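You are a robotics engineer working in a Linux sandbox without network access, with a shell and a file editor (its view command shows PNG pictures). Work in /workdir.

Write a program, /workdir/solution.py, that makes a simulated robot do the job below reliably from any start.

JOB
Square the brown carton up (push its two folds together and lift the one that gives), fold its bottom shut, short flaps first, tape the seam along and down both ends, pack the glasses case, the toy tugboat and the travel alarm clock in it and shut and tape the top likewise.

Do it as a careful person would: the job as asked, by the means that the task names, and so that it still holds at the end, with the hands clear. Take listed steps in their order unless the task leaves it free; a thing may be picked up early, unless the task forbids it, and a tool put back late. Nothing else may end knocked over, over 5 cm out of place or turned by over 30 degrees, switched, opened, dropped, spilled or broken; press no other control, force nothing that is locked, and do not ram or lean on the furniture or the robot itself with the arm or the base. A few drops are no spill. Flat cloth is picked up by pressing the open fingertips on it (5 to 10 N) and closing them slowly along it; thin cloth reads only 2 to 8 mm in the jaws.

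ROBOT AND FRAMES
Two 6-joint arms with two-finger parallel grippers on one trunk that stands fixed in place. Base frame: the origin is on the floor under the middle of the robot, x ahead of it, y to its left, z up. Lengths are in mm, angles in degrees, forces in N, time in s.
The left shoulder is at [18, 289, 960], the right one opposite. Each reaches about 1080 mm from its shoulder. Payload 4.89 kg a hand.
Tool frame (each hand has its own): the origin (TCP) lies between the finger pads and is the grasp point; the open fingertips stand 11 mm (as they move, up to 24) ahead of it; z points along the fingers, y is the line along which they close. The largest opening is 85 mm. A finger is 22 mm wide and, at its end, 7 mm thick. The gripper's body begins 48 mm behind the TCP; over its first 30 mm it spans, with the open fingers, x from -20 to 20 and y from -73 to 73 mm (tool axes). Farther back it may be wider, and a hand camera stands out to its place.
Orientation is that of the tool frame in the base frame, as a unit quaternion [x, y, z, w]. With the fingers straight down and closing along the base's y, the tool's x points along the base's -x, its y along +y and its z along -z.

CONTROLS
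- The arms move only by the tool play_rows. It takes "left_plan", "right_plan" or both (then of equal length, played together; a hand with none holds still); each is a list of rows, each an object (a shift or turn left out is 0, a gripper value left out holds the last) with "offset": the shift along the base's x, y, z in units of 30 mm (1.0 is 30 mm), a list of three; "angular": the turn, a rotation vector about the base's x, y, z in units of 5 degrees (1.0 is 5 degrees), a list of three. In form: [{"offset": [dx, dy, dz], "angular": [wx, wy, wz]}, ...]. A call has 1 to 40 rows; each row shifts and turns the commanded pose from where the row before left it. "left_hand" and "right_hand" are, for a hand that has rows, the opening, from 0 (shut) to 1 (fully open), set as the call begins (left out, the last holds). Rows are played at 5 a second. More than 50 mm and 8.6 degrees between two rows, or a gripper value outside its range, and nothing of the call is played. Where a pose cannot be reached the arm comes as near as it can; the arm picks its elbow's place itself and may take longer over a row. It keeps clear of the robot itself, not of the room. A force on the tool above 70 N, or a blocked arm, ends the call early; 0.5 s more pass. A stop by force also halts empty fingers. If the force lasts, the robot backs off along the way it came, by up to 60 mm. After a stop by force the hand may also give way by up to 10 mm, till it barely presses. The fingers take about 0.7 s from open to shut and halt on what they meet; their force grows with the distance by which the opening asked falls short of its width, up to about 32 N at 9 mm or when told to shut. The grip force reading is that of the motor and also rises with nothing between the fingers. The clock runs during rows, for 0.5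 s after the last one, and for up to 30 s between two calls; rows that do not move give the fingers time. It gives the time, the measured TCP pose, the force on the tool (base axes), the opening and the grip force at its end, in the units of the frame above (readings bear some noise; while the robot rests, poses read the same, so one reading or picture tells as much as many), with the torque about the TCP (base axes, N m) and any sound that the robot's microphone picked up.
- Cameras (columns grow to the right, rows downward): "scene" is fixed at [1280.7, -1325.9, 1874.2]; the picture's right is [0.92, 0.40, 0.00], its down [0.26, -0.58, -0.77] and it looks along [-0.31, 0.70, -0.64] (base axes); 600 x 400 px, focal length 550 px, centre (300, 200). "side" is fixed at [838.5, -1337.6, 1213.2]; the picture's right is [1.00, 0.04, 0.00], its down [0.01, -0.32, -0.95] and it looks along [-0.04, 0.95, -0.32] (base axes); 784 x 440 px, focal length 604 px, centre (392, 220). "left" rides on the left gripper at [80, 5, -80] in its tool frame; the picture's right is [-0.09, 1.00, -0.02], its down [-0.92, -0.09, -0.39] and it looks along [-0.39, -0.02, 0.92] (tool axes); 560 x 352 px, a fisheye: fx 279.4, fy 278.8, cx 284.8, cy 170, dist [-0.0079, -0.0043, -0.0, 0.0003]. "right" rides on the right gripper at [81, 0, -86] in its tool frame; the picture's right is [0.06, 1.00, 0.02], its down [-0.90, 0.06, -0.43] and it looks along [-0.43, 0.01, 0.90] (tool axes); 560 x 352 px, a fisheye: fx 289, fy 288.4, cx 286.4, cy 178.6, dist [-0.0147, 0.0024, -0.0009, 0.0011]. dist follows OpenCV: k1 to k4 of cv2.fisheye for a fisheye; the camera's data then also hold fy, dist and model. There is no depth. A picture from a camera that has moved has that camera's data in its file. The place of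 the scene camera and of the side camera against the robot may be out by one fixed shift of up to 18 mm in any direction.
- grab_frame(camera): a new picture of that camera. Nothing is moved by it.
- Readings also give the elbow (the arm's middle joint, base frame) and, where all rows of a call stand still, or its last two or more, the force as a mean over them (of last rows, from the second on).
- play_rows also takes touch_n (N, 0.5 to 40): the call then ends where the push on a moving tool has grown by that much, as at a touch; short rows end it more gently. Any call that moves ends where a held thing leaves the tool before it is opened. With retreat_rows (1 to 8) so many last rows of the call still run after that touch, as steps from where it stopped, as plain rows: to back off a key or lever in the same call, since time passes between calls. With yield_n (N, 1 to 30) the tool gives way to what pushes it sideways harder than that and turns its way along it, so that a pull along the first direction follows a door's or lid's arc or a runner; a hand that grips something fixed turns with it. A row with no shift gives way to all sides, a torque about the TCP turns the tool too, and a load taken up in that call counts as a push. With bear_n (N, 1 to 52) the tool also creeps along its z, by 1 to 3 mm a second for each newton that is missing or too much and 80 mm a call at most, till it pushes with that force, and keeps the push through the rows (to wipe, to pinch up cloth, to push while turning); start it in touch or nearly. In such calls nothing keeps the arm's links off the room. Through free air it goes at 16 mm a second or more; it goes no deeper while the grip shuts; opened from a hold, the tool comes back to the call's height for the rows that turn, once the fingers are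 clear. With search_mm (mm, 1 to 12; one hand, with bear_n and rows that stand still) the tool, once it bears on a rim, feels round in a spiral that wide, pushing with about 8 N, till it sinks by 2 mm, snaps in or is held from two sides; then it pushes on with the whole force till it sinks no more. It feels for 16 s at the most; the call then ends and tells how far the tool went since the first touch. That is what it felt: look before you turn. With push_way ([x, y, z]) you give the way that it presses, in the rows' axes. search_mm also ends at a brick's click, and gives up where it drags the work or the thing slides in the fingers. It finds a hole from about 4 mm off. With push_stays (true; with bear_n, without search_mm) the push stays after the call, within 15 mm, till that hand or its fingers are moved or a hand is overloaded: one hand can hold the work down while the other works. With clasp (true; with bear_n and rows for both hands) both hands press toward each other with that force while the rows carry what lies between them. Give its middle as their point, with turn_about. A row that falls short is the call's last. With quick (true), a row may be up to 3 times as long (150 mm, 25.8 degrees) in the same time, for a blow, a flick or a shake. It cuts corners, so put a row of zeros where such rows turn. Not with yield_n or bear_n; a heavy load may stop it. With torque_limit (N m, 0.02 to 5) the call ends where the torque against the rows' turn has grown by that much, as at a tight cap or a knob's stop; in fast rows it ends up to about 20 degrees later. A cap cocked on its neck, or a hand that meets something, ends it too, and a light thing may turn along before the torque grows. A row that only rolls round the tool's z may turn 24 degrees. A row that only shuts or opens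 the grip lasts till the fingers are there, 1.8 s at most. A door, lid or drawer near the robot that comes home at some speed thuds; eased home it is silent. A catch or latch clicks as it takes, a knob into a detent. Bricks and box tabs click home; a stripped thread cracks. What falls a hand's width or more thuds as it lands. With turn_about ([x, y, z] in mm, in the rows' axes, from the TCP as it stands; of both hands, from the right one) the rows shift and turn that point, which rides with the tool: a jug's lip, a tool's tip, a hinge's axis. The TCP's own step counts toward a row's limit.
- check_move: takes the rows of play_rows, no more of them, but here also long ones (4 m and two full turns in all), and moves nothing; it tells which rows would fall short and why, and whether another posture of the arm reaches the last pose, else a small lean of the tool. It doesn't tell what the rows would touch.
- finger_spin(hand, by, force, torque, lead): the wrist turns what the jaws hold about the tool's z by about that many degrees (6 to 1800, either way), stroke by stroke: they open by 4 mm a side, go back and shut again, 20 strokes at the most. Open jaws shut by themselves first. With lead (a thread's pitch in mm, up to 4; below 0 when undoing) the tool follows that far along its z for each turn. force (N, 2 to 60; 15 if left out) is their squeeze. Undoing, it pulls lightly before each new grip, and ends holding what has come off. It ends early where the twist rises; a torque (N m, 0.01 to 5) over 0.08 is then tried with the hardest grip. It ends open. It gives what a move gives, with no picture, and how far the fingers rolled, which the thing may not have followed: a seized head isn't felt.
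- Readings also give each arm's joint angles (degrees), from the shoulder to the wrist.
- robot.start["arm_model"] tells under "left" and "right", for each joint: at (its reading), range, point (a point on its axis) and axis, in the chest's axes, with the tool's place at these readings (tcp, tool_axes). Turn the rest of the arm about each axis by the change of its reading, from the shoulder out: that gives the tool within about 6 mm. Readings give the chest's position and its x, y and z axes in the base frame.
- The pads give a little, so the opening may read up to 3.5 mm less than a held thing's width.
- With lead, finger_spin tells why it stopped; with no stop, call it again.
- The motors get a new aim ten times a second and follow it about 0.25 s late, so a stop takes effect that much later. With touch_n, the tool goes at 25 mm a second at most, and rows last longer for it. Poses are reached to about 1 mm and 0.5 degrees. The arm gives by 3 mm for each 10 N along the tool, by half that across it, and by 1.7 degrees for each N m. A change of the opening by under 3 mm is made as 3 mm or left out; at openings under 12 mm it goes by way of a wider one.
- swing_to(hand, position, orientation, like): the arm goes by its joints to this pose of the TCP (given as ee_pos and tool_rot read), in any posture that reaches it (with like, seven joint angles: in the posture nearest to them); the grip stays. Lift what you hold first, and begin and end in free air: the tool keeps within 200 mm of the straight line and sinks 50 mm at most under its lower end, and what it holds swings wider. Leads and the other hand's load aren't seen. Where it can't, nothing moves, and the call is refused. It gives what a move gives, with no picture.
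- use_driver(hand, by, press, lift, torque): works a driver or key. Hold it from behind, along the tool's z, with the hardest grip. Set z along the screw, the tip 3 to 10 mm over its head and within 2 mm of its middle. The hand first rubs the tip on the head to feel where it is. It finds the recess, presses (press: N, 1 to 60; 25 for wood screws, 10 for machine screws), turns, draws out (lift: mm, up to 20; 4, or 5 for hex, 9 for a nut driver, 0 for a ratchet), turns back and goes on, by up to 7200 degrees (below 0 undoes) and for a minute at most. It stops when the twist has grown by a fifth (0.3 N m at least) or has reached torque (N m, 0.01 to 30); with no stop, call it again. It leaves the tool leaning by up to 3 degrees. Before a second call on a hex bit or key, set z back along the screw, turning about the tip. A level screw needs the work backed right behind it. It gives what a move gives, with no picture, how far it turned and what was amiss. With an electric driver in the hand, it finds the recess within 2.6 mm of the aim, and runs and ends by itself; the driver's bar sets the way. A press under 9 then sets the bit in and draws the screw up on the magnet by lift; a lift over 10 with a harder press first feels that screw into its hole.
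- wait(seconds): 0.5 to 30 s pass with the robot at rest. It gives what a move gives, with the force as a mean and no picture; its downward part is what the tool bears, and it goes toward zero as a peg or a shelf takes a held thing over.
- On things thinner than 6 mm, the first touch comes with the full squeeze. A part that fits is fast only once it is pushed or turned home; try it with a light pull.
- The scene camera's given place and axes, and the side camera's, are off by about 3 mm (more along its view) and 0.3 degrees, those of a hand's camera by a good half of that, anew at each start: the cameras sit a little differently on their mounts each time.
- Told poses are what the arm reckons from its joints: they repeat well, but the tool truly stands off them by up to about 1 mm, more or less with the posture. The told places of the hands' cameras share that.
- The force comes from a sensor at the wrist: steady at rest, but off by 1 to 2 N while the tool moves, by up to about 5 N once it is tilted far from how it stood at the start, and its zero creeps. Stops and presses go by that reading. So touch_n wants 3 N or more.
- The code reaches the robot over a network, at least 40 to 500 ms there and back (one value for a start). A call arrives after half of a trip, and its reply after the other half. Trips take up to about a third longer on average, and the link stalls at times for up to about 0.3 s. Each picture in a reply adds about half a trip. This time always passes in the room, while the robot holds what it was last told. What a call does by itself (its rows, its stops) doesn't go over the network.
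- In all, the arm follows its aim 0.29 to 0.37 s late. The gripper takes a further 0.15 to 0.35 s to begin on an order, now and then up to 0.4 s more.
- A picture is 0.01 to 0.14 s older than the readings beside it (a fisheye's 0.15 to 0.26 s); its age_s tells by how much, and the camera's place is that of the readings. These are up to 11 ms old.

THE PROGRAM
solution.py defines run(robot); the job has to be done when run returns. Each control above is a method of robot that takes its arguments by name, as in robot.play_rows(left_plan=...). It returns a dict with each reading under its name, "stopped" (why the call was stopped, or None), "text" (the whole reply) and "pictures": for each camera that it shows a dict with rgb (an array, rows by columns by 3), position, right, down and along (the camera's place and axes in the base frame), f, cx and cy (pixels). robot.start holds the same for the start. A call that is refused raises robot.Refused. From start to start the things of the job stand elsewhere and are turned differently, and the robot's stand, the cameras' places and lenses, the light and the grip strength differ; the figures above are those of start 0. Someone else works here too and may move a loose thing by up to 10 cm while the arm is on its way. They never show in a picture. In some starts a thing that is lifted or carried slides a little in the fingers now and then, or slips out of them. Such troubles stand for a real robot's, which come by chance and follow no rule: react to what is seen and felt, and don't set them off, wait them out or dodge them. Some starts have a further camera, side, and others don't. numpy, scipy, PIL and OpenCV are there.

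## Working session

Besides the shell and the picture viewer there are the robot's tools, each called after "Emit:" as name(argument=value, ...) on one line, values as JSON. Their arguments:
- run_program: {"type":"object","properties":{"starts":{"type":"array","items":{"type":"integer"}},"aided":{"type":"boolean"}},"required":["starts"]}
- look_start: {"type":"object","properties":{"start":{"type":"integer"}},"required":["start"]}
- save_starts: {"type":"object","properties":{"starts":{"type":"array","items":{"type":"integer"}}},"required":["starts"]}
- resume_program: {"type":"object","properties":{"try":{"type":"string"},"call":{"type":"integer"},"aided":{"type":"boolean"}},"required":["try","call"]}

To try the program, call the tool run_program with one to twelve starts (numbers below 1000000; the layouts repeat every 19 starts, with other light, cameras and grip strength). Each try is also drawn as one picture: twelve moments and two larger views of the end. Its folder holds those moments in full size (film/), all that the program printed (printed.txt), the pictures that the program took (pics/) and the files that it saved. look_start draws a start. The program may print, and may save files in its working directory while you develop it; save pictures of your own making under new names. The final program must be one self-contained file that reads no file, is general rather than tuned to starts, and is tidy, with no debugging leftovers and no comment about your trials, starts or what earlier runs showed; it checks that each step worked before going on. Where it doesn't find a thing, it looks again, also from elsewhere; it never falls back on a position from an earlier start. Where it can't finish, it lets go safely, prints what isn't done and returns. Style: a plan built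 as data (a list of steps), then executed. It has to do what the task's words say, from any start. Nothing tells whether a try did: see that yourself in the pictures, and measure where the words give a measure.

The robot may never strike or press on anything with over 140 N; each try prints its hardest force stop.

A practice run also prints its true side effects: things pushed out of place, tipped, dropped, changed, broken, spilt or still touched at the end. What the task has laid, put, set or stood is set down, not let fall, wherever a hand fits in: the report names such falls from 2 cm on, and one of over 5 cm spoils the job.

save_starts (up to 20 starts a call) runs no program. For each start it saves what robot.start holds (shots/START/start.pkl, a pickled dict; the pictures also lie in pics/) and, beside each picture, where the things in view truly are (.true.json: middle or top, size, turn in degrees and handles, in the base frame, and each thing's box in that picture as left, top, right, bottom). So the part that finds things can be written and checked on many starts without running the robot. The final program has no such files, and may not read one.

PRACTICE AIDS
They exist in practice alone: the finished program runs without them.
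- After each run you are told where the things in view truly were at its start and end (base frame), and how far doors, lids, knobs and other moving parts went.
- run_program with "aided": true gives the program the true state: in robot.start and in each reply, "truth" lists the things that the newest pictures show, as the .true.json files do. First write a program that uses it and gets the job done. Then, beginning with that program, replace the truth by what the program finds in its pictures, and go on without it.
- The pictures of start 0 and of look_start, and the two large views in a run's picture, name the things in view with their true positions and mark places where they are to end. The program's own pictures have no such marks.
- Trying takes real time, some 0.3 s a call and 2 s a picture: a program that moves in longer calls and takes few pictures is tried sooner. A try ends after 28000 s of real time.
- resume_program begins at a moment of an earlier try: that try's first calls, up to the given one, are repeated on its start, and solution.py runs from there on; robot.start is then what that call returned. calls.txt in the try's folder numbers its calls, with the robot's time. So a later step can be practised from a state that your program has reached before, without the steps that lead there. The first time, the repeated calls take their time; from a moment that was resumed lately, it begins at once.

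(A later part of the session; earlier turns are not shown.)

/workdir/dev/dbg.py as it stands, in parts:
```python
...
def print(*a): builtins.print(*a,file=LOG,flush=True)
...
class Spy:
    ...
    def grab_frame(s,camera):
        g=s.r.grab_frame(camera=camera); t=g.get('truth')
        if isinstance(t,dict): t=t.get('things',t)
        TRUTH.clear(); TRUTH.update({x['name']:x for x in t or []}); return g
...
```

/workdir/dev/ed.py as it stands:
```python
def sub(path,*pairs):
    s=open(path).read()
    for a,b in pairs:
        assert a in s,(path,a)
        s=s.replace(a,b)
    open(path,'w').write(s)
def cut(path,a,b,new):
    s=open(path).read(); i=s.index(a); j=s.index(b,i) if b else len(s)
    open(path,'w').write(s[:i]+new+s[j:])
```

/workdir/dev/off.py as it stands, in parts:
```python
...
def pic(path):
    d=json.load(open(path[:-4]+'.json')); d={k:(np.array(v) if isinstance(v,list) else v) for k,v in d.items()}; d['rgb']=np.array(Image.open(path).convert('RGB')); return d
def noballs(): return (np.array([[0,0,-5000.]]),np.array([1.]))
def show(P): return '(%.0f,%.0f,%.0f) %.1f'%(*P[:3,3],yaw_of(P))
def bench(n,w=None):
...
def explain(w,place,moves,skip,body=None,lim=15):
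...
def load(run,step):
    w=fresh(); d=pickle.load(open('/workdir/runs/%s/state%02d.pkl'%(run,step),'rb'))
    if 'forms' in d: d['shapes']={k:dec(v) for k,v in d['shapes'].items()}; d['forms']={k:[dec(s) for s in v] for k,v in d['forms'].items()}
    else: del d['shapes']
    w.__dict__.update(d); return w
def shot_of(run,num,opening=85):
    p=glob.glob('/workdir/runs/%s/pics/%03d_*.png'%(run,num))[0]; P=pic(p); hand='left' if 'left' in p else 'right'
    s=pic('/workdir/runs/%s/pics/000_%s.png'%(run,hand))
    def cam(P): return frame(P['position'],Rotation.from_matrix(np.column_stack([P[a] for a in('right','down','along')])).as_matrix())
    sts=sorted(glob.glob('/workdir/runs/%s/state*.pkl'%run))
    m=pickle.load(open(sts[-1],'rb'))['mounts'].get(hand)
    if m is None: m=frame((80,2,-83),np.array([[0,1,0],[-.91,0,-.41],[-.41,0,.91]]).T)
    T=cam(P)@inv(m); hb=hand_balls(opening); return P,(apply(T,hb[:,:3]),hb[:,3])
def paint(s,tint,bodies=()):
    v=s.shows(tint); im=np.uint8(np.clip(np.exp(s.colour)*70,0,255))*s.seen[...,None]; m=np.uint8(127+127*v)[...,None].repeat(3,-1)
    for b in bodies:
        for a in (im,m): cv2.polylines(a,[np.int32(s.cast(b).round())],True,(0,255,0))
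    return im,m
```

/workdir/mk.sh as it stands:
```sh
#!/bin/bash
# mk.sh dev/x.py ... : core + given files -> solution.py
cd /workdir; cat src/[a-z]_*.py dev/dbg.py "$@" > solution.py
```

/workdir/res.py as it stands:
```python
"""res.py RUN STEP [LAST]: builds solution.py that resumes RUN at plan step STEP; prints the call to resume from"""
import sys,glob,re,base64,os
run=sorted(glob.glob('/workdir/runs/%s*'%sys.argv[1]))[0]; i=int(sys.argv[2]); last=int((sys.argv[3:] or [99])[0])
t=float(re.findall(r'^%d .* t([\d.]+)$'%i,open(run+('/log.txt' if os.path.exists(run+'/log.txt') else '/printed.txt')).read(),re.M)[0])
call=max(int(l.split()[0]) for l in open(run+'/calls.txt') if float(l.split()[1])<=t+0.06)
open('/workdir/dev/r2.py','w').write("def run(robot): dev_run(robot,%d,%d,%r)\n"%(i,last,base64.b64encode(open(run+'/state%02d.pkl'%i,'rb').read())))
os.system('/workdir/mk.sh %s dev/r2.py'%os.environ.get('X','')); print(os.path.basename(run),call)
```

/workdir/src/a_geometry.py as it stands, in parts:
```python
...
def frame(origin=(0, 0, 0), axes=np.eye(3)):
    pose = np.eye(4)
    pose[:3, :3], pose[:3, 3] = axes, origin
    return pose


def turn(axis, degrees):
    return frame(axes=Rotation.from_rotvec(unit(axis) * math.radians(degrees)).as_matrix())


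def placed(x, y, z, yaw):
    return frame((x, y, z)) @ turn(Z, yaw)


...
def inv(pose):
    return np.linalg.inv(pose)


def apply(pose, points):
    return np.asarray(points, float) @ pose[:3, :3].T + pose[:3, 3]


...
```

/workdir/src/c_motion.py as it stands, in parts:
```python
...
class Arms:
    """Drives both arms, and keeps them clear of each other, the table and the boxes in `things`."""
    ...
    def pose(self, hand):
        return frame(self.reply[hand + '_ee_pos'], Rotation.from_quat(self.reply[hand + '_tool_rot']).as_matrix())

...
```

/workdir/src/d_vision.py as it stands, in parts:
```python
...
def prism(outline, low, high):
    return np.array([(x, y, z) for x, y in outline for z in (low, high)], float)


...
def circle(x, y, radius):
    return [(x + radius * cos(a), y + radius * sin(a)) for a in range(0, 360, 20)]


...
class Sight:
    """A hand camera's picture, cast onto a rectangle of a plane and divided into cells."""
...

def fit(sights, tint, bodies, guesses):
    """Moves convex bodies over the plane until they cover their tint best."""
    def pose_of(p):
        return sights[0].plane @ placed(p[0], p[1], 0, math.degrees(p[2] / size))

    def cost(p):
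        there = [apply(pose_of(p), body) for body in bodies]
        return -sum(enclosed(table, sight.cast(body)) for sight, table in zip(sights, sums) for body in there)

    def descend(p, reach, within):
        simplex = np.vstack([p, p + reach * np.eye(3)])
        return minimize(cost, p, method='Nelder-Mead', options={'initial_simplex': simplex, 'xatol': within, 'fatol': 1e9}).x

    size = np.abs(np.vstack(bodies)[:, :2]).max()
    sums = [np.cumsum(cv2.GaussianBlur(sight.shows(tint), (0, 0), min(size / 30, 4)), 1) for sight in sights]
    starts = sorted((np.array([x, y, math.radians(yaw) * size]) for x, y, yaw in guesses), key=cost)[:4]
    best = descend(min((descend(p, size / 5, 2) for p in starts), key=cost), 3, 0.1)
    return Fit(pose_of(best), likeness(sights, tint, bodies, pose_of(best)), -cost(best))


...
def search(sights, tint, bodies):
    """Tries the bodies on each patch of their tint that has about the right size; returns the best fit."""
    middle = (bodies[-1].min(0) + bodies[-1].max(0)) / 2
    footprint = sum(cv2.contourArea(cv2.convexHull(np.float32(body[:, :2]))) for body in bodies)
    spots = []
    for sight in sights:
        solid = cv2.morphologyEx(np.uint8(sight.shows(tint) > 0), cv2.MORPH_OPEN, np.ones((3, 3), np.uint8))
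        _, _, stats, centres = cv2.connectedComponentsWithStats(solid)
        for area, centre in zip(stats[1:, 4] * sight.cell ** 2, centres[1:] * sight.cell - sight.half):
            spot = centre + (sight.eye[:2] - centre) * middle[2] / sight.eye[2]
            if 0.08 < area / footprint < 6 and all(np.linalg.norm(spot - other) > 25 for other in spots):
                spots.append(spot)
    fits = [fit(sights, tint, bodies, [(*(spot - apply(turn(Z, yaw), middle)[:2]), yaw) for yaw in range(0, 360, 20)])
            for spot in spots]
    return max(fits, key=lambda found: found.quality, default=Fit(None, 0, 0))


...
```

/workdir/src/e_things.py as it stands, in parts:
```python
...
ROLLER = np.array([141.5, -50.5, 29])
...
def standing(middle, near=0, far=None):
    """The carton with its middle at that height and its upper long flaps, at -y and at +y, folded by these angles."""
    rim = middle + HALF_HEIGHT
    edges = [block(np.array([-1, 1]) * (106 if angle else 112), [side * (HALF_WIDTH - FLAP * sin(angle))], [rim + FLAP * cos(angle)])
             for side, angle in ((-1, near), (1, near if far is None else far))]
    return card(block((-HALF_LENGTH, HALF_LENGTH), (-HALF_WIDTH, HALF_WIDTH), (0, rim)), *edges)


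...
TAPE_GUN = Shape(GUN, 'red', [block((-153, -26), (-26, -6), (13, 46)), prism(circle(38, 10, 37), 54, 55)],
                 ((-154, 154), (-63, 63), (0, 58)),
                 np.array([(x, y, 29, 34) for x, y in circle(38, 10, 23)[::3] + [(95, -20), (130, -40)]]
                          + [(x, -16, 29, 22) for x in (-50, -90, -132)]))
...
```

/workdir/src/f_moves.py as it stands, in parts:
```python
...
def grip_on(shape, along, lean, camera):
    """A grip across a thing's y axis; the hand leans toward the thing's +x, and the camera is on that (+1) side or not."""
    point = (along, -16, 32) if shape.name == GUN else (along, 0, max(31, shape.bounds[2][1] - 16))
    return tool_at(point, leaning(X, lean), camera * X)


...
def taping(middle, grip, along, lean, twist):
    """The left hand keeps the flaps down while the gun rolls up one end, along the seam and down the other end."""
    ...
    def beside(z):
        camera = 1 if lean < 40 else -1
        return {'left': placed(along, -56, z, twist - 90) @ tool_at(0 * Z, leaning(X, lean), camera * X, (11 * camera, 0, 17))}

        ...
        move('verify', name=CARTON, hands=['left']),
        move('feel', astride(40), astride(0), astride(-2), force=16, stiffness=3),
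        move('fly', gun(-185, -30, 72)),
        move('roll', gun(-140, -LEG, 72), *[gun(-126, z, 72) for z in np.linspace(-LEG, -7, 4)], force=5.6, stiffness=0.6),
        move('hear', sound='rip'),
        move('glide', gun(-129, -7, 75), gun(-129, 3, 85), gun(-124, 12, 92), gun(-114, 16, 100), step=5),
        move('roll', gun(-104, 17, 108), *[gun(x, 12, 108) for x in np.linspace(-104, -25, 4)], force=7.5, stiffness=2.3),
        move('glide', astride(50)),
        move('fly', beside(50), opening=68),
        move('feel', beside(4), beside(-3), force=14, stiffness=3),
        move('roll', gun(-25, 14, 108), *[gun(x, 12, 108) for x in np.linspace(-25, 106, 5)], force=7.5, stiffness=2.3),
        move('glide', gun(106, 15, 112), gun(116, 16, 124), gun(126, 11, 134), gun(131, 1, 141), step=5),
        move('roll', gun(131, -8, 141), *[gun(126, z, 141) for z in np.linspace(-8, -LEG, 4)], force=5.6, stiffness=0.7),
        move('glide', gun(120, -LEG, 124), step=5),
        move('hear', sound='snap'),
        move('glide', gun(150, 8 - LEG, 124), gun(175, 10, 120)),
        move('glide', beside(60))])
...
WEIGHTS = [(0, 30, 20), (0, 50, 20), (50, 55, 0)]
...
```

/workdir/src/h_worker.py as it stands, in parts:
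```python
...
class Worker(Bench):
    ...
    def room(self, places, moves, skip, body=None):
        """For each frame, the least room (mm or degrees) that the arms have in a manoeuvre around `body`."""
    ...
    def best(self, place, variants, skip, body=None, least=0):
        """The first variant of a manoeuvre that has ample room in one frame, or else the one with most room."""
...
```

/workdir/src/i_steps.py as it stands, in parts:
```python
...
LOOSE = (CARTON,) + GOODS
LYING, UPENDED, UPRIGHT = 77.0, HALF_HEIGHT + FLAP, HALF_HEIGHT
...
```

View /tmp/a.png

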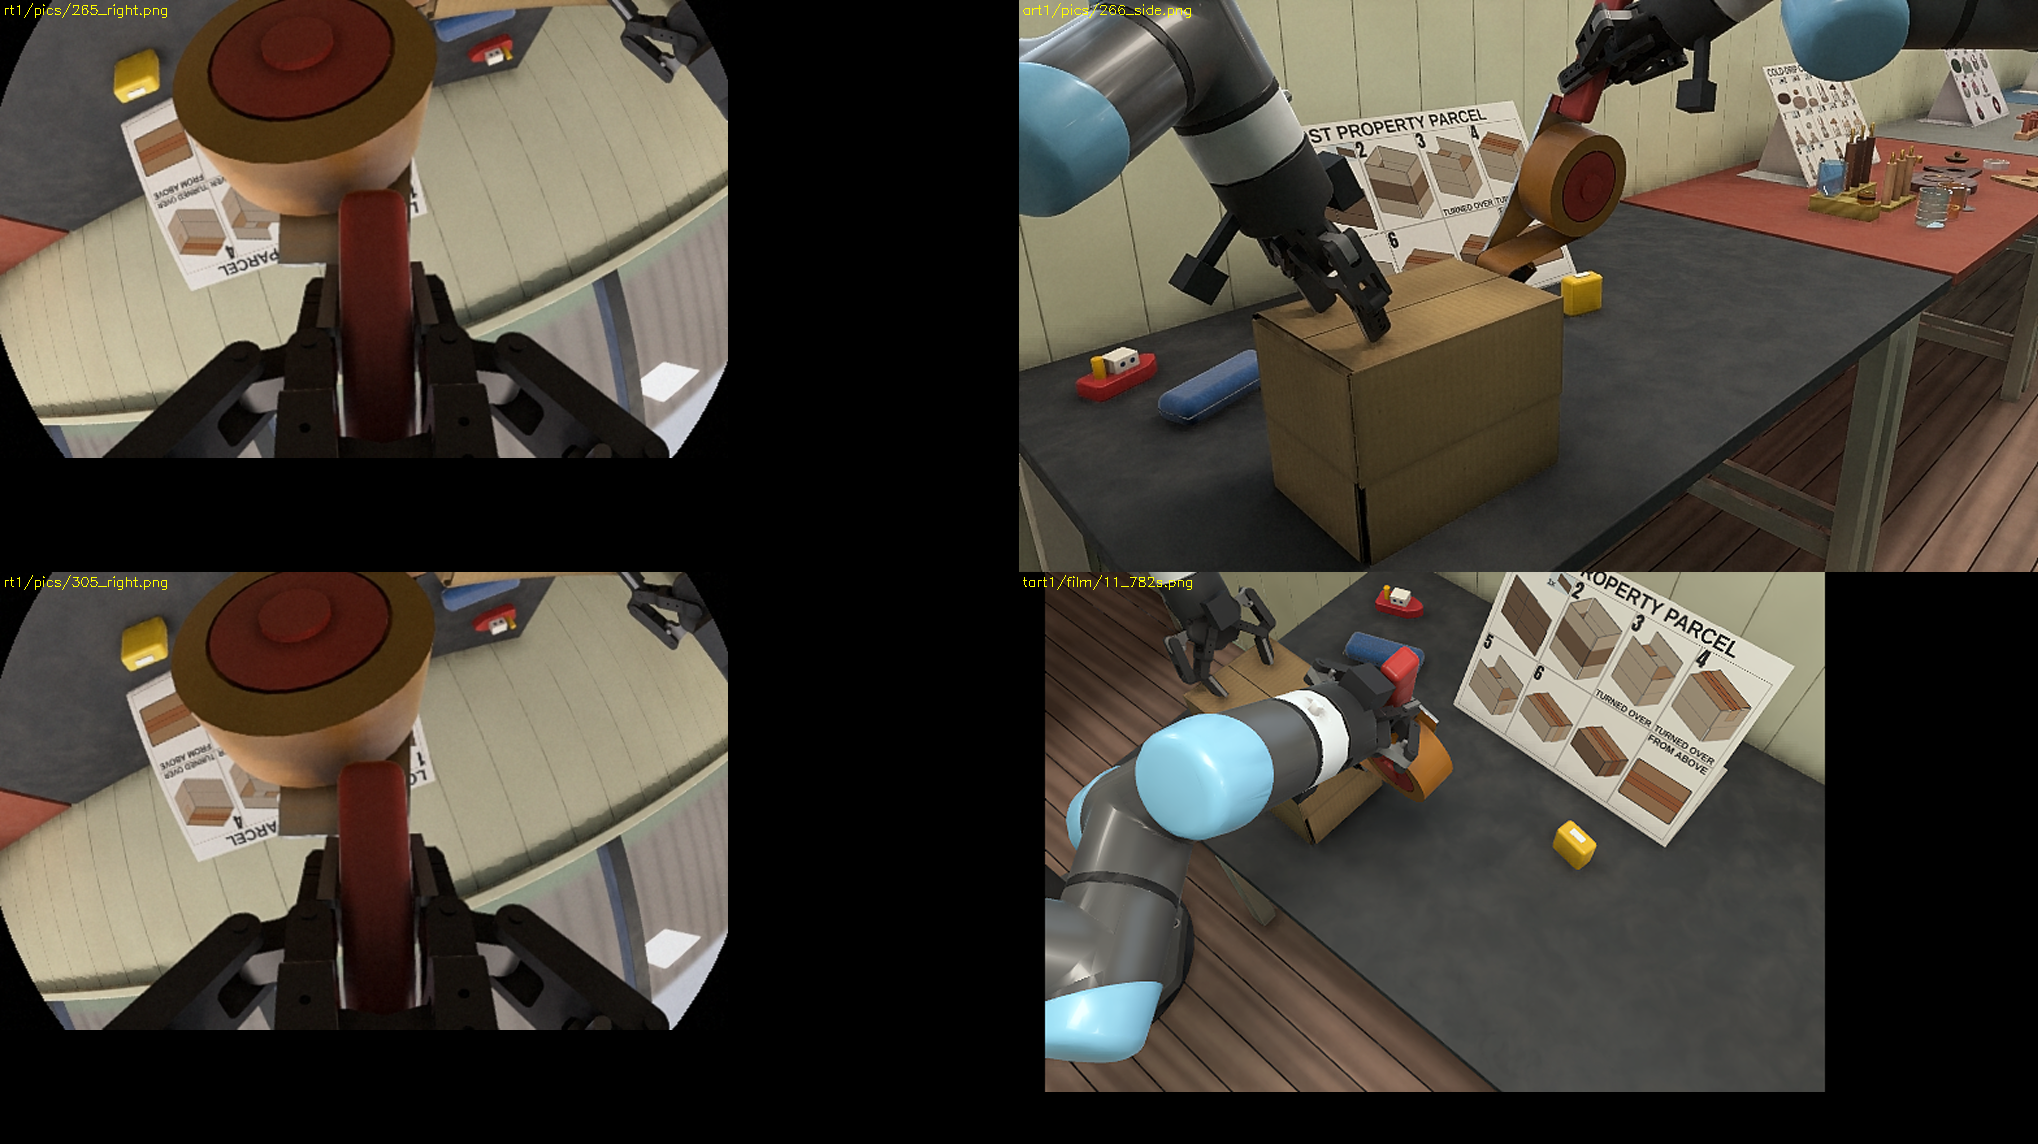

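```bash
cd /workdir
cat > dev/x.py <<'E'
_play=Arms.play
def xplay(self,*a,**k):
    try: return _play(self,*a,**k)
    finally:
        r=self.reply
        if r['time']>1240:
            print('     t%.1f o%.1f g%.0f F%s M%s %s'%(r['time'],r['right_opening'],r['right_gripper_force'],r['right_contact_force'],r['right_moment'],re.findall('heard: (.*)',r['text'])))
            if r['right_opening']<15 or r['time']>1312:
                for c in ('right','left','scene'): self.robot.grab_frame(camera=c)
                builtins.print(r['text'][:600]); raise SystemExit
Arms.play=xplay
E
X=dev/x.py python3 res.py 046_start2 19 19
```

```text
046_start2 431
```

Emit:
resume_program(try="046_start2", call=431, aided=true)

```text
start 2: the program ran to its end; ended at 1313 s after 61 calls; force stops 0; side effects: lp carton front top is still touched; lp gun is still touched; picture: runs/048_start2/film.png
truly, at the start (base frame, mm): brown carton middle [727.0, -274.0, 718.0], turned -43.0 degrees; glasses case middle [604.0, 59.0, 732.0], turned -69.0 degrees; brown carton inside top [699.0, -305.0, 795.0], turned -43.0 degrees; toy tugboat middle [489.0, -136.0, 738.0], turned -24.0 degrees; travel alarm clock middle [775.0, -44.0, 743.0], turned -7.0 degrees; brown carton left top flap middle [757.0, -190.0, 725.0], turned to 0.0 degrees (shut 90.0, open 0.0); brown carton left bottom flap middle [645.0, -311.0, 725.0], turned to 0.0 degrees (shut 90.0, open 0.0); brown carton front bottom flap middle [669.0, -338.0, 718.0], turned to 0.0 degrees (shut 90.0, open 0.0); brown carton left wall middle [701.0, -251.0, 725.0], turned to 2.0 degrees (shut 90.0, open 0.0); brown carton front top flap middle [786.0, -211.0, 718.0], turned to 0.0 degrees (shut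 90.0, open 0.0); brown carton back bottom flap middle [779.0, -440.0, 727.0], turned to 0.0 degrees (shut 90.0, open 0.0); brown carton right bottom flap middle [807.0, -461.0, 721.0], turned to -0.0 degrees (shut 90.0, open 0.0)
truly, at the end (base frame, mm): brown carton middle [605.0, -9.0, 766.0], turned -44.0 degrees; glasses case middle [505.0, -72.0, 740.0], turned -47.0 degrees; brown carton inside top [551.0, -64.0, 724.0], turned -44.0 degrees; toy tugboat middle [567.0, -28.0, 744.0], turned 140.0 degrees; travel alarm clock middle [612.0, -120.0, 751.0], turned -135.0 degrees; brown carton front top flap middle [578.0, -36.0, 814.0], turned to 90.3 degrees (shut 90.0, open 0.0); brown carton left top flap middle [499.0, -13.0, 811.0], turned to 90.0 degrees (shut 90.0, open 0.0); red tape gun middle [531.0, -40.0, 978.0], turned -39.0 degrees; brown carton right top flap middle [604.0, -116.0, 811.0], turned to 90.0 degrees (shut 90.0, open 0.0); brown carton back top flap middle [525.0, -92.0, 814.0], turned to 90.3 degrees (shut 90.0, open 0.0); brown carton front bottom flap middle [578.0, -36.0, 718.0], turned to 90.0 degrees (shut 90.0, open 0.0); brown carton left wall middle [471.0, 13.0, 766.0], turned to 89.6 degrees (shut 90.0, open 0.0); brown carton left bottom flap middle [499.0, -13.0, 722.0], turned to 89.7 degrees (shut 90.0, open 0.0); brown carton right wall middle [632.0, -142.0, 766.0], turned to 89.6 degrees (shut 90.0, open 0.0); brown carton right bottom flap middle [604.0, -116.0, 722.0], turned to 89.7 degrees (shut 90.0, open 0.0); brown carton back bottom flap middle [525.0, -92.0, 718.0], turned to 90.0 degrees (shut 90.0, open 0.0)
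truly, parts that move: brown carton left top flap turns from 90 (shut) to 0 (open) degrees: 0 at the start, -0.1 to 123.8 on the way, 90 at the end; brown carton left bottom flap turns from 90 (shut) to 0 (open) degrees: 0 at the start, 0 to 122.5 on the way, 89.7 at the end; brown carton front bottom flap turns from 90 (shut) to 0 (open) degrees: 0 at the start, -0.1 to 90.3 on the way, 90 at the end; brown carton left wall turns from 90 (shut) to 0 (open) degrees: 2 at the start, 2 to 135 on the way, 89.6 at the end; brown carton front top flap turns from 90 (shut) to 0 (open) degrees: 0 at the start, -0.1 to 90.3 on the way, 90.3 at the end; brown carton back bottom flap turns from 90 (shut) to 0 (open) degrees: 0 at the start, 0 to 90.4 on the way, 90 at the end; brown carton right bottom flap turns from 90 (shut) to 0 (open) degrees: -0 at the start, -0 to 121.6 on the way, 89.7 at the end; brown carton back top flap turns from 90 (shut) to 0 (open) degrees: 0 at the start, -0.4 to 90.3 on the way, 90.3 at the end
time: 1312.6
left_ee_pos: [592.4, -17.2, 834.8]
left_tool_rot: [-0.493, 0.76, -0.232, -0.355]
left_contact_force: [-1.3, 0.8, 14.4]
left_mean force: [-1.28, 0.85, 14.52]
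left_moment: [-0.05, 0.32, -0.1]
left_opening: 69.2
left_gripper_force: 3.4
left_joint angles: [12.1, 39.8, 0.0, 94.4, 120.5, 41.2, 71.8]
left_elbow: [324.1, 356.1, 1287.0]
right_ee_pos: [496.3, -14.2, 1035.5]
right_tool_rot: [-0.416, 0.776, 0.018, 0.473]
right_contact_force: [4.6, -7.8, 4.5]
right_mean force: [4.38, -7.81, 4.36]
right_moment: [-0.92, -0.61, 0.09]
right_opening: 22.8
right_gripper_force: 30.9
right_joint angle
```

```bash
cd /workdir && tail -32 runs/048_start2/log.txt | sed 's/, /,/g' | cut -c1-130
```

```text
     t1254.8 o22.0 g31 F[3.0,-5.3,-1.3] M[-0.54,-0.25,0.29] []
     t1256.2 o22.0 g31 F[4.2,-6.3,-1.7] M[-0.64,-0.35,0.4] ['rip,snap,rip']
     t1257.8 o22.0 g31 F[3.4,-5.6,-2.0] M[-0.63,-0.39,0.27] ['snap,rip']
     t1259.3 o22.4 g31 F[4.7,-6.1,-1.6] M[-0.77,-0.58,0.26] []
     t1260.9 o22.4 g31 F[4.3,-6.6,-2.3] M[-0.77,-0.48,0.35] []
     t1262.6 o22.4 g31 F[3.5,-6.0,-2.5] M[-0.68,-0.51,0.25] ['rip']
     t1264.0 o22.4 g31 F[5.2,-6.4,-2.1] M[-0.85,-0.62,0.3] []
    roll r F[6.2,0.4,0.1] off[-5.1,-0.0,0.0] o22 ['rip'] t1264
     t1270.5 o22.0 g31 F[0.3,-3.3,-1.5] M[0.14,0.41,0.37] []
    glide r F[0.5,-0.7,0.5] off o22 ['rip'] t1270
     t1272.7 o22.0 g31 F[0.3,-3.0,-1.5] M[0.17,0.46,0.36] []
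     t1274.1 o22.0 g30 F[-0.6,-2.2,5.8] M[0.12,0.39,0.32] ['rip']
     t1276.2 o22.0 g31 F[0.6,-2.9,5.5] M[-0.19,0.21,0.29] ['rip']
     t1278.2 o22.0 g31 F[1.2,-2.3,5.4] M[-0.22,0.17,0.26] ['rip']
     t1280.3 o22.0 g31 F[1.0,-3.7,5.6] M[-0.14,0.2,0.39] ['rip']
    roll r F[0.9,-0.3,7.4] off[-5.1,-0.0,3.3] o22 ['rip'] t1280
     t1283.7 o22.0 g31 F[0.8,-3.3,-1.1] M[0.18,0.53,0.42] []
    glide l F[-0.0,-0.3,-0.4] off o85 ['rip'] t1284
     t1291.2 o22.0 g31 F[0.2,-2.8,-0.8] M[0.13,0.52,0.33] []
     t1294.5 o22.0 g31 F[0.8,-3.2,-1.1] M[0.18,0.54,0.42] []
     t1296.2 o22.0 g31 F[0.4,-3.2,-1.4] M[0.2,0.49,0.39] []
     t1297.8 o22.0 g31 F[0.7,-3.2,-1.3] M[0.18,0.52,0.4] []
     t1299.3 o22.0 g31 F[0.4,-3.2,-1.2] M[0.18,0.49,0.39] []
    feel l F[-2.9,-2.8,13.9] off[0.0,0.0,-2.5] o69 ['rip'] t1299
     t1300.7 o22.0 g30 F[0.3,-1.9,-2.0] M[0.12,0.42,0.26] []
     t1302.2 o22.0 g31 F[0.3,-1.8,-1.7] M[0.09,0.45,0.25] []
     t1303.6 o22.0 g31 F[0.2,-2.3,-1.7] M[0.13,0.44,0.31] []
     t1305.1 o22.0 g31 F[0.4,-1.9,5.9] M[0.01,0.43,0.34] []
     t1307.3 o22.0 g31 F[0.1,-3.0,6.9] M[-0.29,0.08,0.26] ['rip']
     t1308.9 o22.0 g31 F[0.4,-3.0,4.9] M[-0.13,0.08,0.3] []
     t1311.1 o22.4 g31 F[6.1,-7.6,-0.7] M[-0.89,-0.66,0.08] ['rip']
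     t1312.6 o22.8 g31 F[4.6,-7.8,4.5] M[-0.92,-0.61,0.09] []
```

```bash
cd /workdir
cat > /tmp/e.py <<'E'
exec(open('/workdir/dev/ed.py').read())
sub('src/d_vision.py',("def fit(sights, tint, bodies, guesses):","def fit(sights, tint, bodies, plane, guesses):"),
("over the plane until","over a plane until"),("return sights[0].plane @ placed","return plane @ placed"),
("""    fits = [fit(sights, tint, bodies, [(*(spot - apply(turn(Z, yaw), middle)[:2]), yaw) for yaw in range(0, 360, 20)])
            for spot in spots]""","""    fits = [fit(sights, tint, bodies, sights[0].plane, [(*(spot - apply(turn(Z, yaw), middle)[:2]), yaw) for yaw in range(0, 360, 20)])
            for spot in spots]"""))
E
python3 /tmp/e.py; ls runs/048_start2/pics | tail -6; ls runs/045_start2/pics/*right.png | wc -l; cat > /tmp/t1.py <<'E'
exec(open('/workdir/dev/off.py').read())
def cam(P): return frame(P['position'],Rotation.from_matrix(np.column_stack([P[a] for a in('right','down','along')])).as_matrix())
I=[]
for run,num,lean,truth in (('047_start1',265,-36,None),('047_start1',305,-36,(792,-224,1002,103)),('048_start2',int(sorted(glob.glob('/workdir/runs/048_start2/pics/*right.png'))[-1][-13:-10]),-36,(531,-40,978,-39))):
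    P,_=shot_of(run,num); m=pickle.load(open(sorted(glob.glob('/workdir/runs/%s/state*.pkl'%run))[-1],'rb'))['mounts']['right']; T=cam(P)@inv(m)
    for lean in (-36,-45):
        grip=grip_on(TAPE_GUN,-65,lean,1); G=T@inv(grip)
        s=Sight((P,noballs()),G@frame((25,0,55)),(85,60),0.7)
        M=frame(grip[:3,3])@turn(X,-90); t=time.time()
        f=fit([s],'red',[apply(inv(M),b) for b in TAPE_GUN.bodies],G@M,[(0,0,a) for a in (-8,0,8,16)])
        d=inv(G@M)@f.pose; G2=f.pose@inv(M); print(run,lean,show(d),'q%.2f'%f.quality,show(G2),truth,apply(inv(G)@G2,ROLLER)-ROLLER,'%.1fs'%(time.time()-t))
    I.append(np.vstack(paint(s,'red',[apply(G2,b) for b in TAPE_GUN.bodies])))
Image.fromarray(np.hstack(I)).save('/tmp/a.png')
E
python3 /tmp/t1.py
```

```text
544_right.json
544_right.png
545_left.json
545_left.png
546_scene.json
546_scene.png
59Traceback (most recent call last):
  File "/tmp/t1.py", line 5, in <module>
    P,_=shot_of(run,num); m=pickle.load(open(sorted(glob.glob('/workdir/runs/%s/state*.pkl'%run))[-1],'rb'))['mounts']['right']; T=cam(P)@inv(m)
        ~~~~~~~^^^^^^^^^
  File "<string>", line 51, in shot_of
  File "<string>", line 9, in pic
FileNotFoundError: [Errno 2] No such file or directory: '/workdir/runs/047_start1/pics/000_right.json'
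```

View /tmp/a.png

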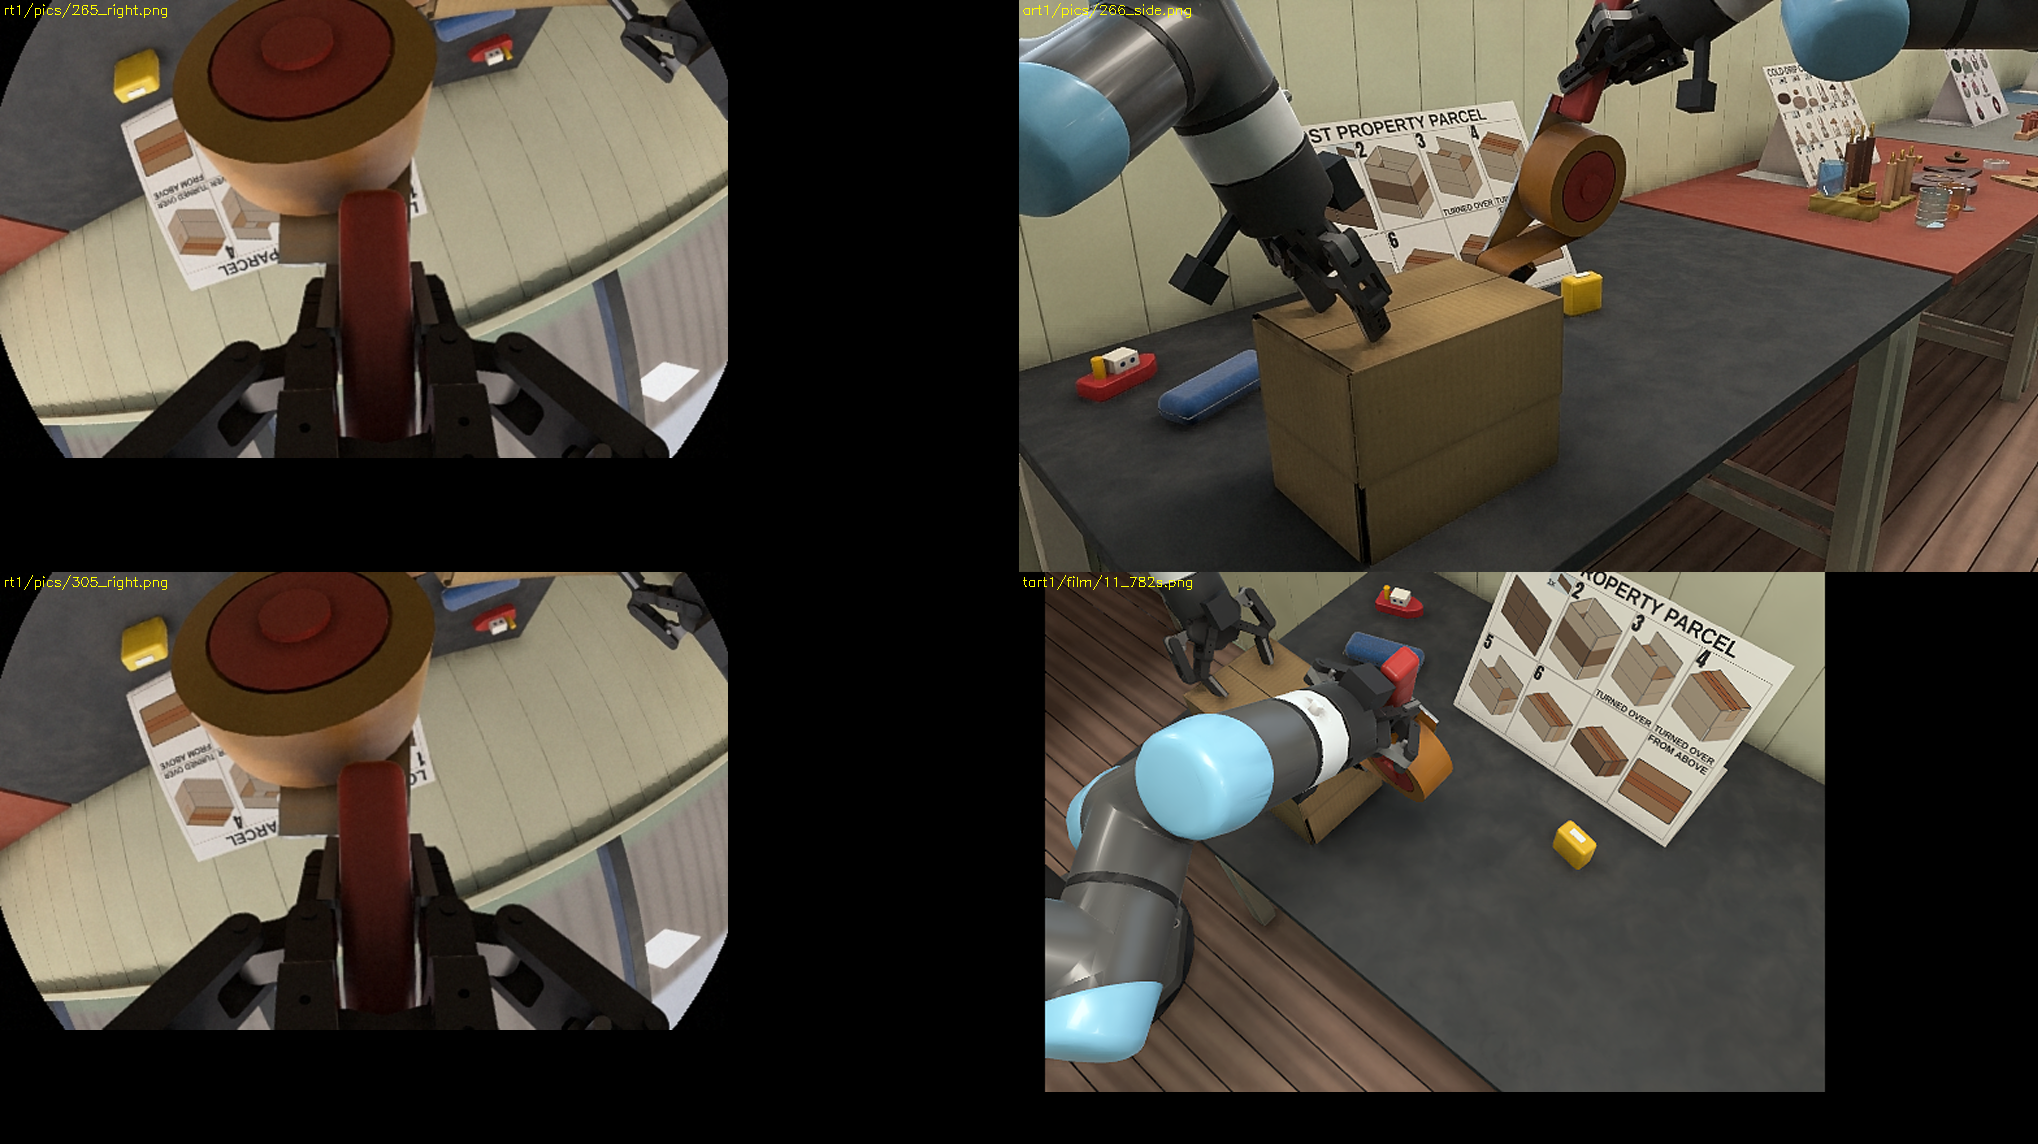

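```bash
cd /workdir && rm /tmp/a.png; sed -i "/000_%s.png/d" dev/off.py && python3 /tmp/t1.py
```

```text
047_start1 -36 (-4,-12,0) 11.9 q0.73 (800,-198,1012) 93.9 None [ -9.4  -0.  -30.8] 0.0s
047_start1 -45 (-7,-13,-0) 3.7 q0.68 (799,-199,1014) 92.2 None [-7.9  0.  -0.3] 0.0s
047_start1 -36 (-5,-14,0) 12.2 q0.67 (809,-212,1014) 94.3 (792, -224, 1002, 103) [-10.4  -0.  -29.9] 0.0s
047_start1 -45 (-8,-14,0) 3.7 q0.62 (809,-213,1015) 93.3 (792, -224, 1002, 103) [-8.8  0.   0.8] 0.0s
048_start2 -36 (-1,-8,0) 4.5 q0.66 (543,-20,984) -33.7 (531, -40, 978, -39) [-1.8 -0.  -8.5] 0.0s
048_start2 -45 (16,19,0) -33.3 q0.81 (545,-31,961) -96.2 (531, -40, 978, -39) [-15.9   0.   95.2] 0.0s
```

View /tmp/a.png

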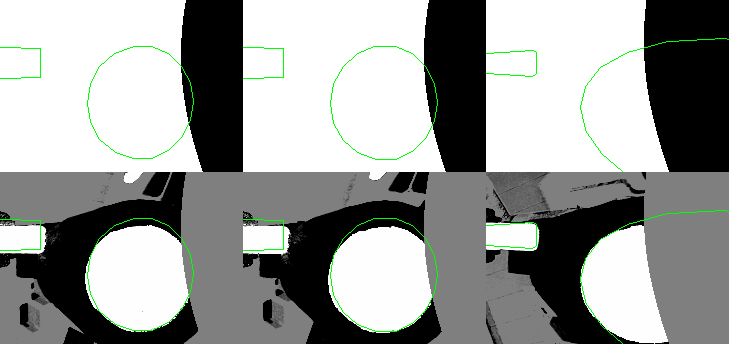

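```bash
cd /workdir && cat > /tmp/e.py <<'E'
exec(open('/workdir/dev/ed.py').read())
sub('src/d_vision.py',("def fit(sights, tint, bodies, plane, guesses):","def fit(sights, tint, bodies, guesses, posed):"),
('"""Moves convex bodies over a plane until they cover their tint best."""','"""Finds the pose, posed(x, y, angle), in which convex bodies cover their tint best."""'),
("return plane @ placed(p[0], p[1], 0, math.degrees(p[2] / size))","return posed(p[0], p[1], math.degrees(p[2] / size))"),
("""    fits = [fit(sights, tint, bodies, sights[0].plane, [(*(spot - apply(turn(Z, yaw), middle)[:2]), yaw) for yaw in range(0, 360, 20)])
            for spot in spots]""","""    fits = [fit(sights, tint, bodies, [(*(spot - apply(turn(Z, yaw), middle)[:2]), yaw) for yaw in range(0, 360, 20)],
                lambda x, y, yaw: sights[0].plane @ placed(x, y, 0, yaw)) for spot in spots]"""))
E
python3 /tmp/e.py; cat > /tmp/t1.py <<'E'
exec(open('/workdir/dev/off.py').read())
def cam(P): return frame(P['position'],Rotation.from_matrix(np.column_stack([P[a] for a in('right','down','along')])).as_matrix())
I=[]
def gauge(P,T,lean,tag):
    grip=grip_on(TAPE_GUN,-65,lean,1); G=T@inv(grip); out=[]
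    s=Sight((P,noballs()),G@frame((30,5,55)),(55,55),0.7); s.colour-=4.5; piv=frame(grip[:3,3])
    for R in (37,36,35):
        B=[prism(circle(38,10,R),54,55)]
        f=fit([s],'red',B,[(0,0,a) for a in (0,8,16)],lambda x,y,a:G@piv@frame((x,y,0))@turn(Y,a)@inv(piv))
        d=inv(G@piv)@f.pose@piv; out.append('(%.1f %.1f) %.1f q%.2f'%(d[0,3],d[1,3],math.degrees(math.asin(d[0,2])),f.quality))
    print(tag,lean,*out,show(f.pose@frame(29*Z))); I.append(np.vstack(paint(s,'red',[apply(f.pose,b) for b in B])))
for run in '046_start1 046_start2 046_start9 044_start5 041_start0'.split():
    st=pickle.load(open(sorted(glob.glob('/workdir/runs/%s/state*.pkl'%run))[-1],'rb')); m=st['mounts']['right']; k=0
    for p in sorted(glob.glob('/workdir/runs/%s/pics/*right.png'%run)):
        P=pic(p); T=cam(P)@inv(m); lean=round(math.degrees(math.acos(-T[2,2])))
        if abs(T[2,3]-st['table']-32)<1.5 and lean in(36,45,54) and k<2: gauge(P,T,-lean,run); k+=1
for run,num,lean,truth in (('047_start1',265,-36,None),('047_start1',305,-36,(792,-224,1002,103)),('048_start2',544,-36,(531,-40,978,-39))):
    P,_=shot_of(run,num); m=pickle.load(open(sorted(glob.glob('/workdir/runs/%s/state*.pkl'%run))[-1],'rb'))['mounts']['right']; gauge(P,cam(P)@inv(m),lean,str(truth))
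Image.fromarray(np.hstack(I[::2][:4]+I[-3:])).save('/tmp/a.png')
E
python3 /tmp/t1.py
```

```text
046_start1 -36 (-4.6 1.5) 0.8 q0.83 (-6.0 1.0) -0.4 q0.82 (-7.4 0.5) -1.6 q0.82 (1111,-492,745) 25.4
046_start2 -36 (-1.8 -1.9) 1.6 q0.75 (-3.5 -2.6) 0.2 q0.74 (-5.0 -3.2) -1.1 q0.73 (1066,-558,746) 25.2
046_start2 -36 (-3.5 -1.7) 1.8 q0.75 (-5.0 -2.3) 0.6 q0.75 (-6.5 -2.8) -0.6 q0.75 (1067,-552,746) 26.7
046_start9 -36 (-2.6 1.4) 1.1 q0.89 (-4.2 0.9) -0.0 q0.89 (-5.7 0.4) -1.1 q0.88 (963,-332,742) 74.9
046_start9 -36 (-1.5 -0.5) 0.5 q0.88 (-3.1 -1.0) -0.6 q0.87 (-4.6 -1.5) -1.7 q0.86 (962,-327,742) 75.9
044_start5 -36 (-0.1 2.5) 2.6 q0.62 (-2.1 1.5) 0.3 q0.61 (-3.8 0.6) -1.8 q0.60 (1015,-492,752) 30.4
044_start5 -36 (-0.9 1.2) 0.4 q0.60 (-2.8 0.1) -2.0 q0.59 (-4.4 -0.6) -3.9 q0.58 (1018,-493,752) 31.2
041_start0 -36 (-6.3 -1.9) 1.0 q0.82 (-7.7 -2.3) -0.2 q0.82 (-9.0 -2.9) -1.5 q0.81 (1107,-447,748) 17.9
None -36 (-1.3 3.6) 8.2 q0.95 (-2.9 3.2) 7.2 q0.94 (-4.4 2.7) 6.1 q0.94 (782,-213,1005) 109.6
(792, -224, 1002, 103) -36 (-1.4 4.5) 8.1 q0.95 (-3.0 4.0) 7.0 q0.94 (-4.5 3.6) 5.9 q0.93 (793,-226,1005) 110.9
(531, -40, 978, -39) -36 (2.0 4.4) 3.7 q0.75 (0.4 3.7) 2.5 q0.74 (-1.3 3.0) 1.2 q0.74 (528,-40,983) -42.6
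```

View /tmp/a.png

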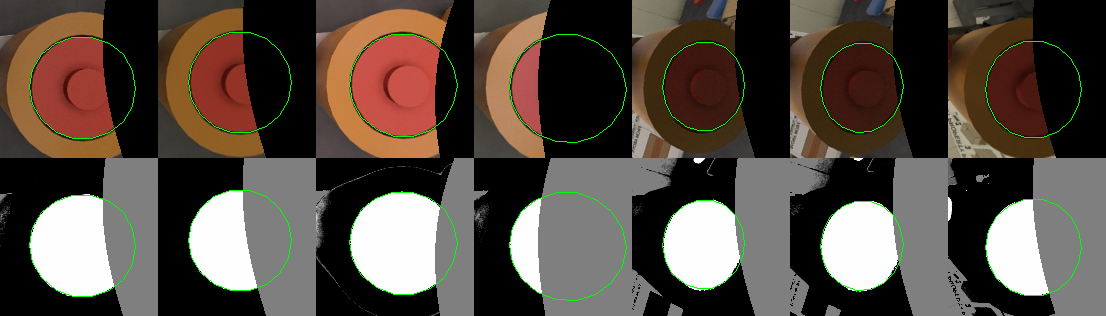

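```bash
cd /workdir && cat > /tmp/e.py <<'E'
exec(open('/workdir/dev/ed.py').read())
sub('src/f_moves.py',("placed(along, -56, z, twist - 90)","placed(along, -66, z, twist - 90)"),("(11 * camera, 0, 17))}","(11 * camera, 0, 22.5))}"),("beside(50), opening=68","beside(50), opening=40"))
E
python3 /tmp/e.py; cat > /tmp/t1.py <<'E'
exec(open('/workdir/dev/off.py').read())
for n,P in ((3,placed(605,-122,713,-45)),(0,placed(586,-33,717,-40)),(4,placed(489,-109,716,-55)),(11,placed(508,92,0,-30)),(17,placed(638,-51,0,-50))):
    w=bench(n); P[2,3]=w.table; print('layout',n)
    for along in (-65,-54):
      for middle in (UPENDED,UPRIGHT):
        print(along,middle,[max(round(w.room(P[None],taping(middle,grip_on(TAPE_GUN,along,l,1),*wt),LOOSE,standing(middle,90))[0]) for wt in WEIGHTS) for l in range(-24,-55,-4)])
    if n in(3,4):
        for l in (-28,-48): print(l); explain(w,P,taping(UPENDED,grip_on(TAPE_GUN,-54,l,1),*WEIGHTS[1]),LOOSE,standing(UPENDED,90),12)
E
python3 /tmp/t1.py
```

```text
layout 3
-65 124.0 [16, 15, 13, 11, 10, 8, 7, 6]
-65 50.0 [11, 15, 13, 11, 10, 8, 7, 6]
-54 124.0 [16, 17, 15, 13, 11, 10, 8, 6]
-54 50.0 [5, 15, 15, 13, 11, 10, 8, 6]
-28
-48
   9  apart(34, 48)=8
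layout 0
-65 124.0 [16, 15, 13, 11, 10, 8, 7, 6]
-65 50.0 [13, 15, 13, 11, 10, 8, 7, 6]
-54 124.0 [17, 17, 15, 13, 11, 10, 8, 6]
-54 50.0 [6, 17, 15, 13, 11, 10, 8, 6]
layout 4
-65 124.0 [-1, 0, 3, 7, 10, 8, -3, -18]
-65 50.0 [-7, -5, -1, 4, 10, 8, 0, -16]
-54 124.0 [-1, 0, 3, 7, 11, 10, 2, -12]
-54 50.0 [-7, -5, -2, 3, 10, 10, 7, -9]
-28
   15  r.own=3
   16  r.own=3
   17  r.own=0
-48
   9  apart(34, 48)=8
   15  apart(9, 31)=2
   16  apart(9, 31)=7
layout 11
-65 124.0 [16, 15, 13, 11, 10, 1, -7, -18]
-65 50.0 [16, 15, 13, 11, 10, 2, -8, -16]
-54 124.0 [17, 17, 15, 13, 11, 9, -2, -11]
-54 50.0 [9, 17, 15, 13, 11, 10, -2, -12]
layout 17
-65 124.0 [16, 15, 13, 11, 1, -15, -31, -43]
-65 50.0 [16, 15, 13, 11, 10, -7, -24, -38]
-54 124.0 [17, 17, 15, 13, 9, -8, -23, -38]
-54 50.0 [17, 17, 15, 13, 11, 2, -14, -28]
```

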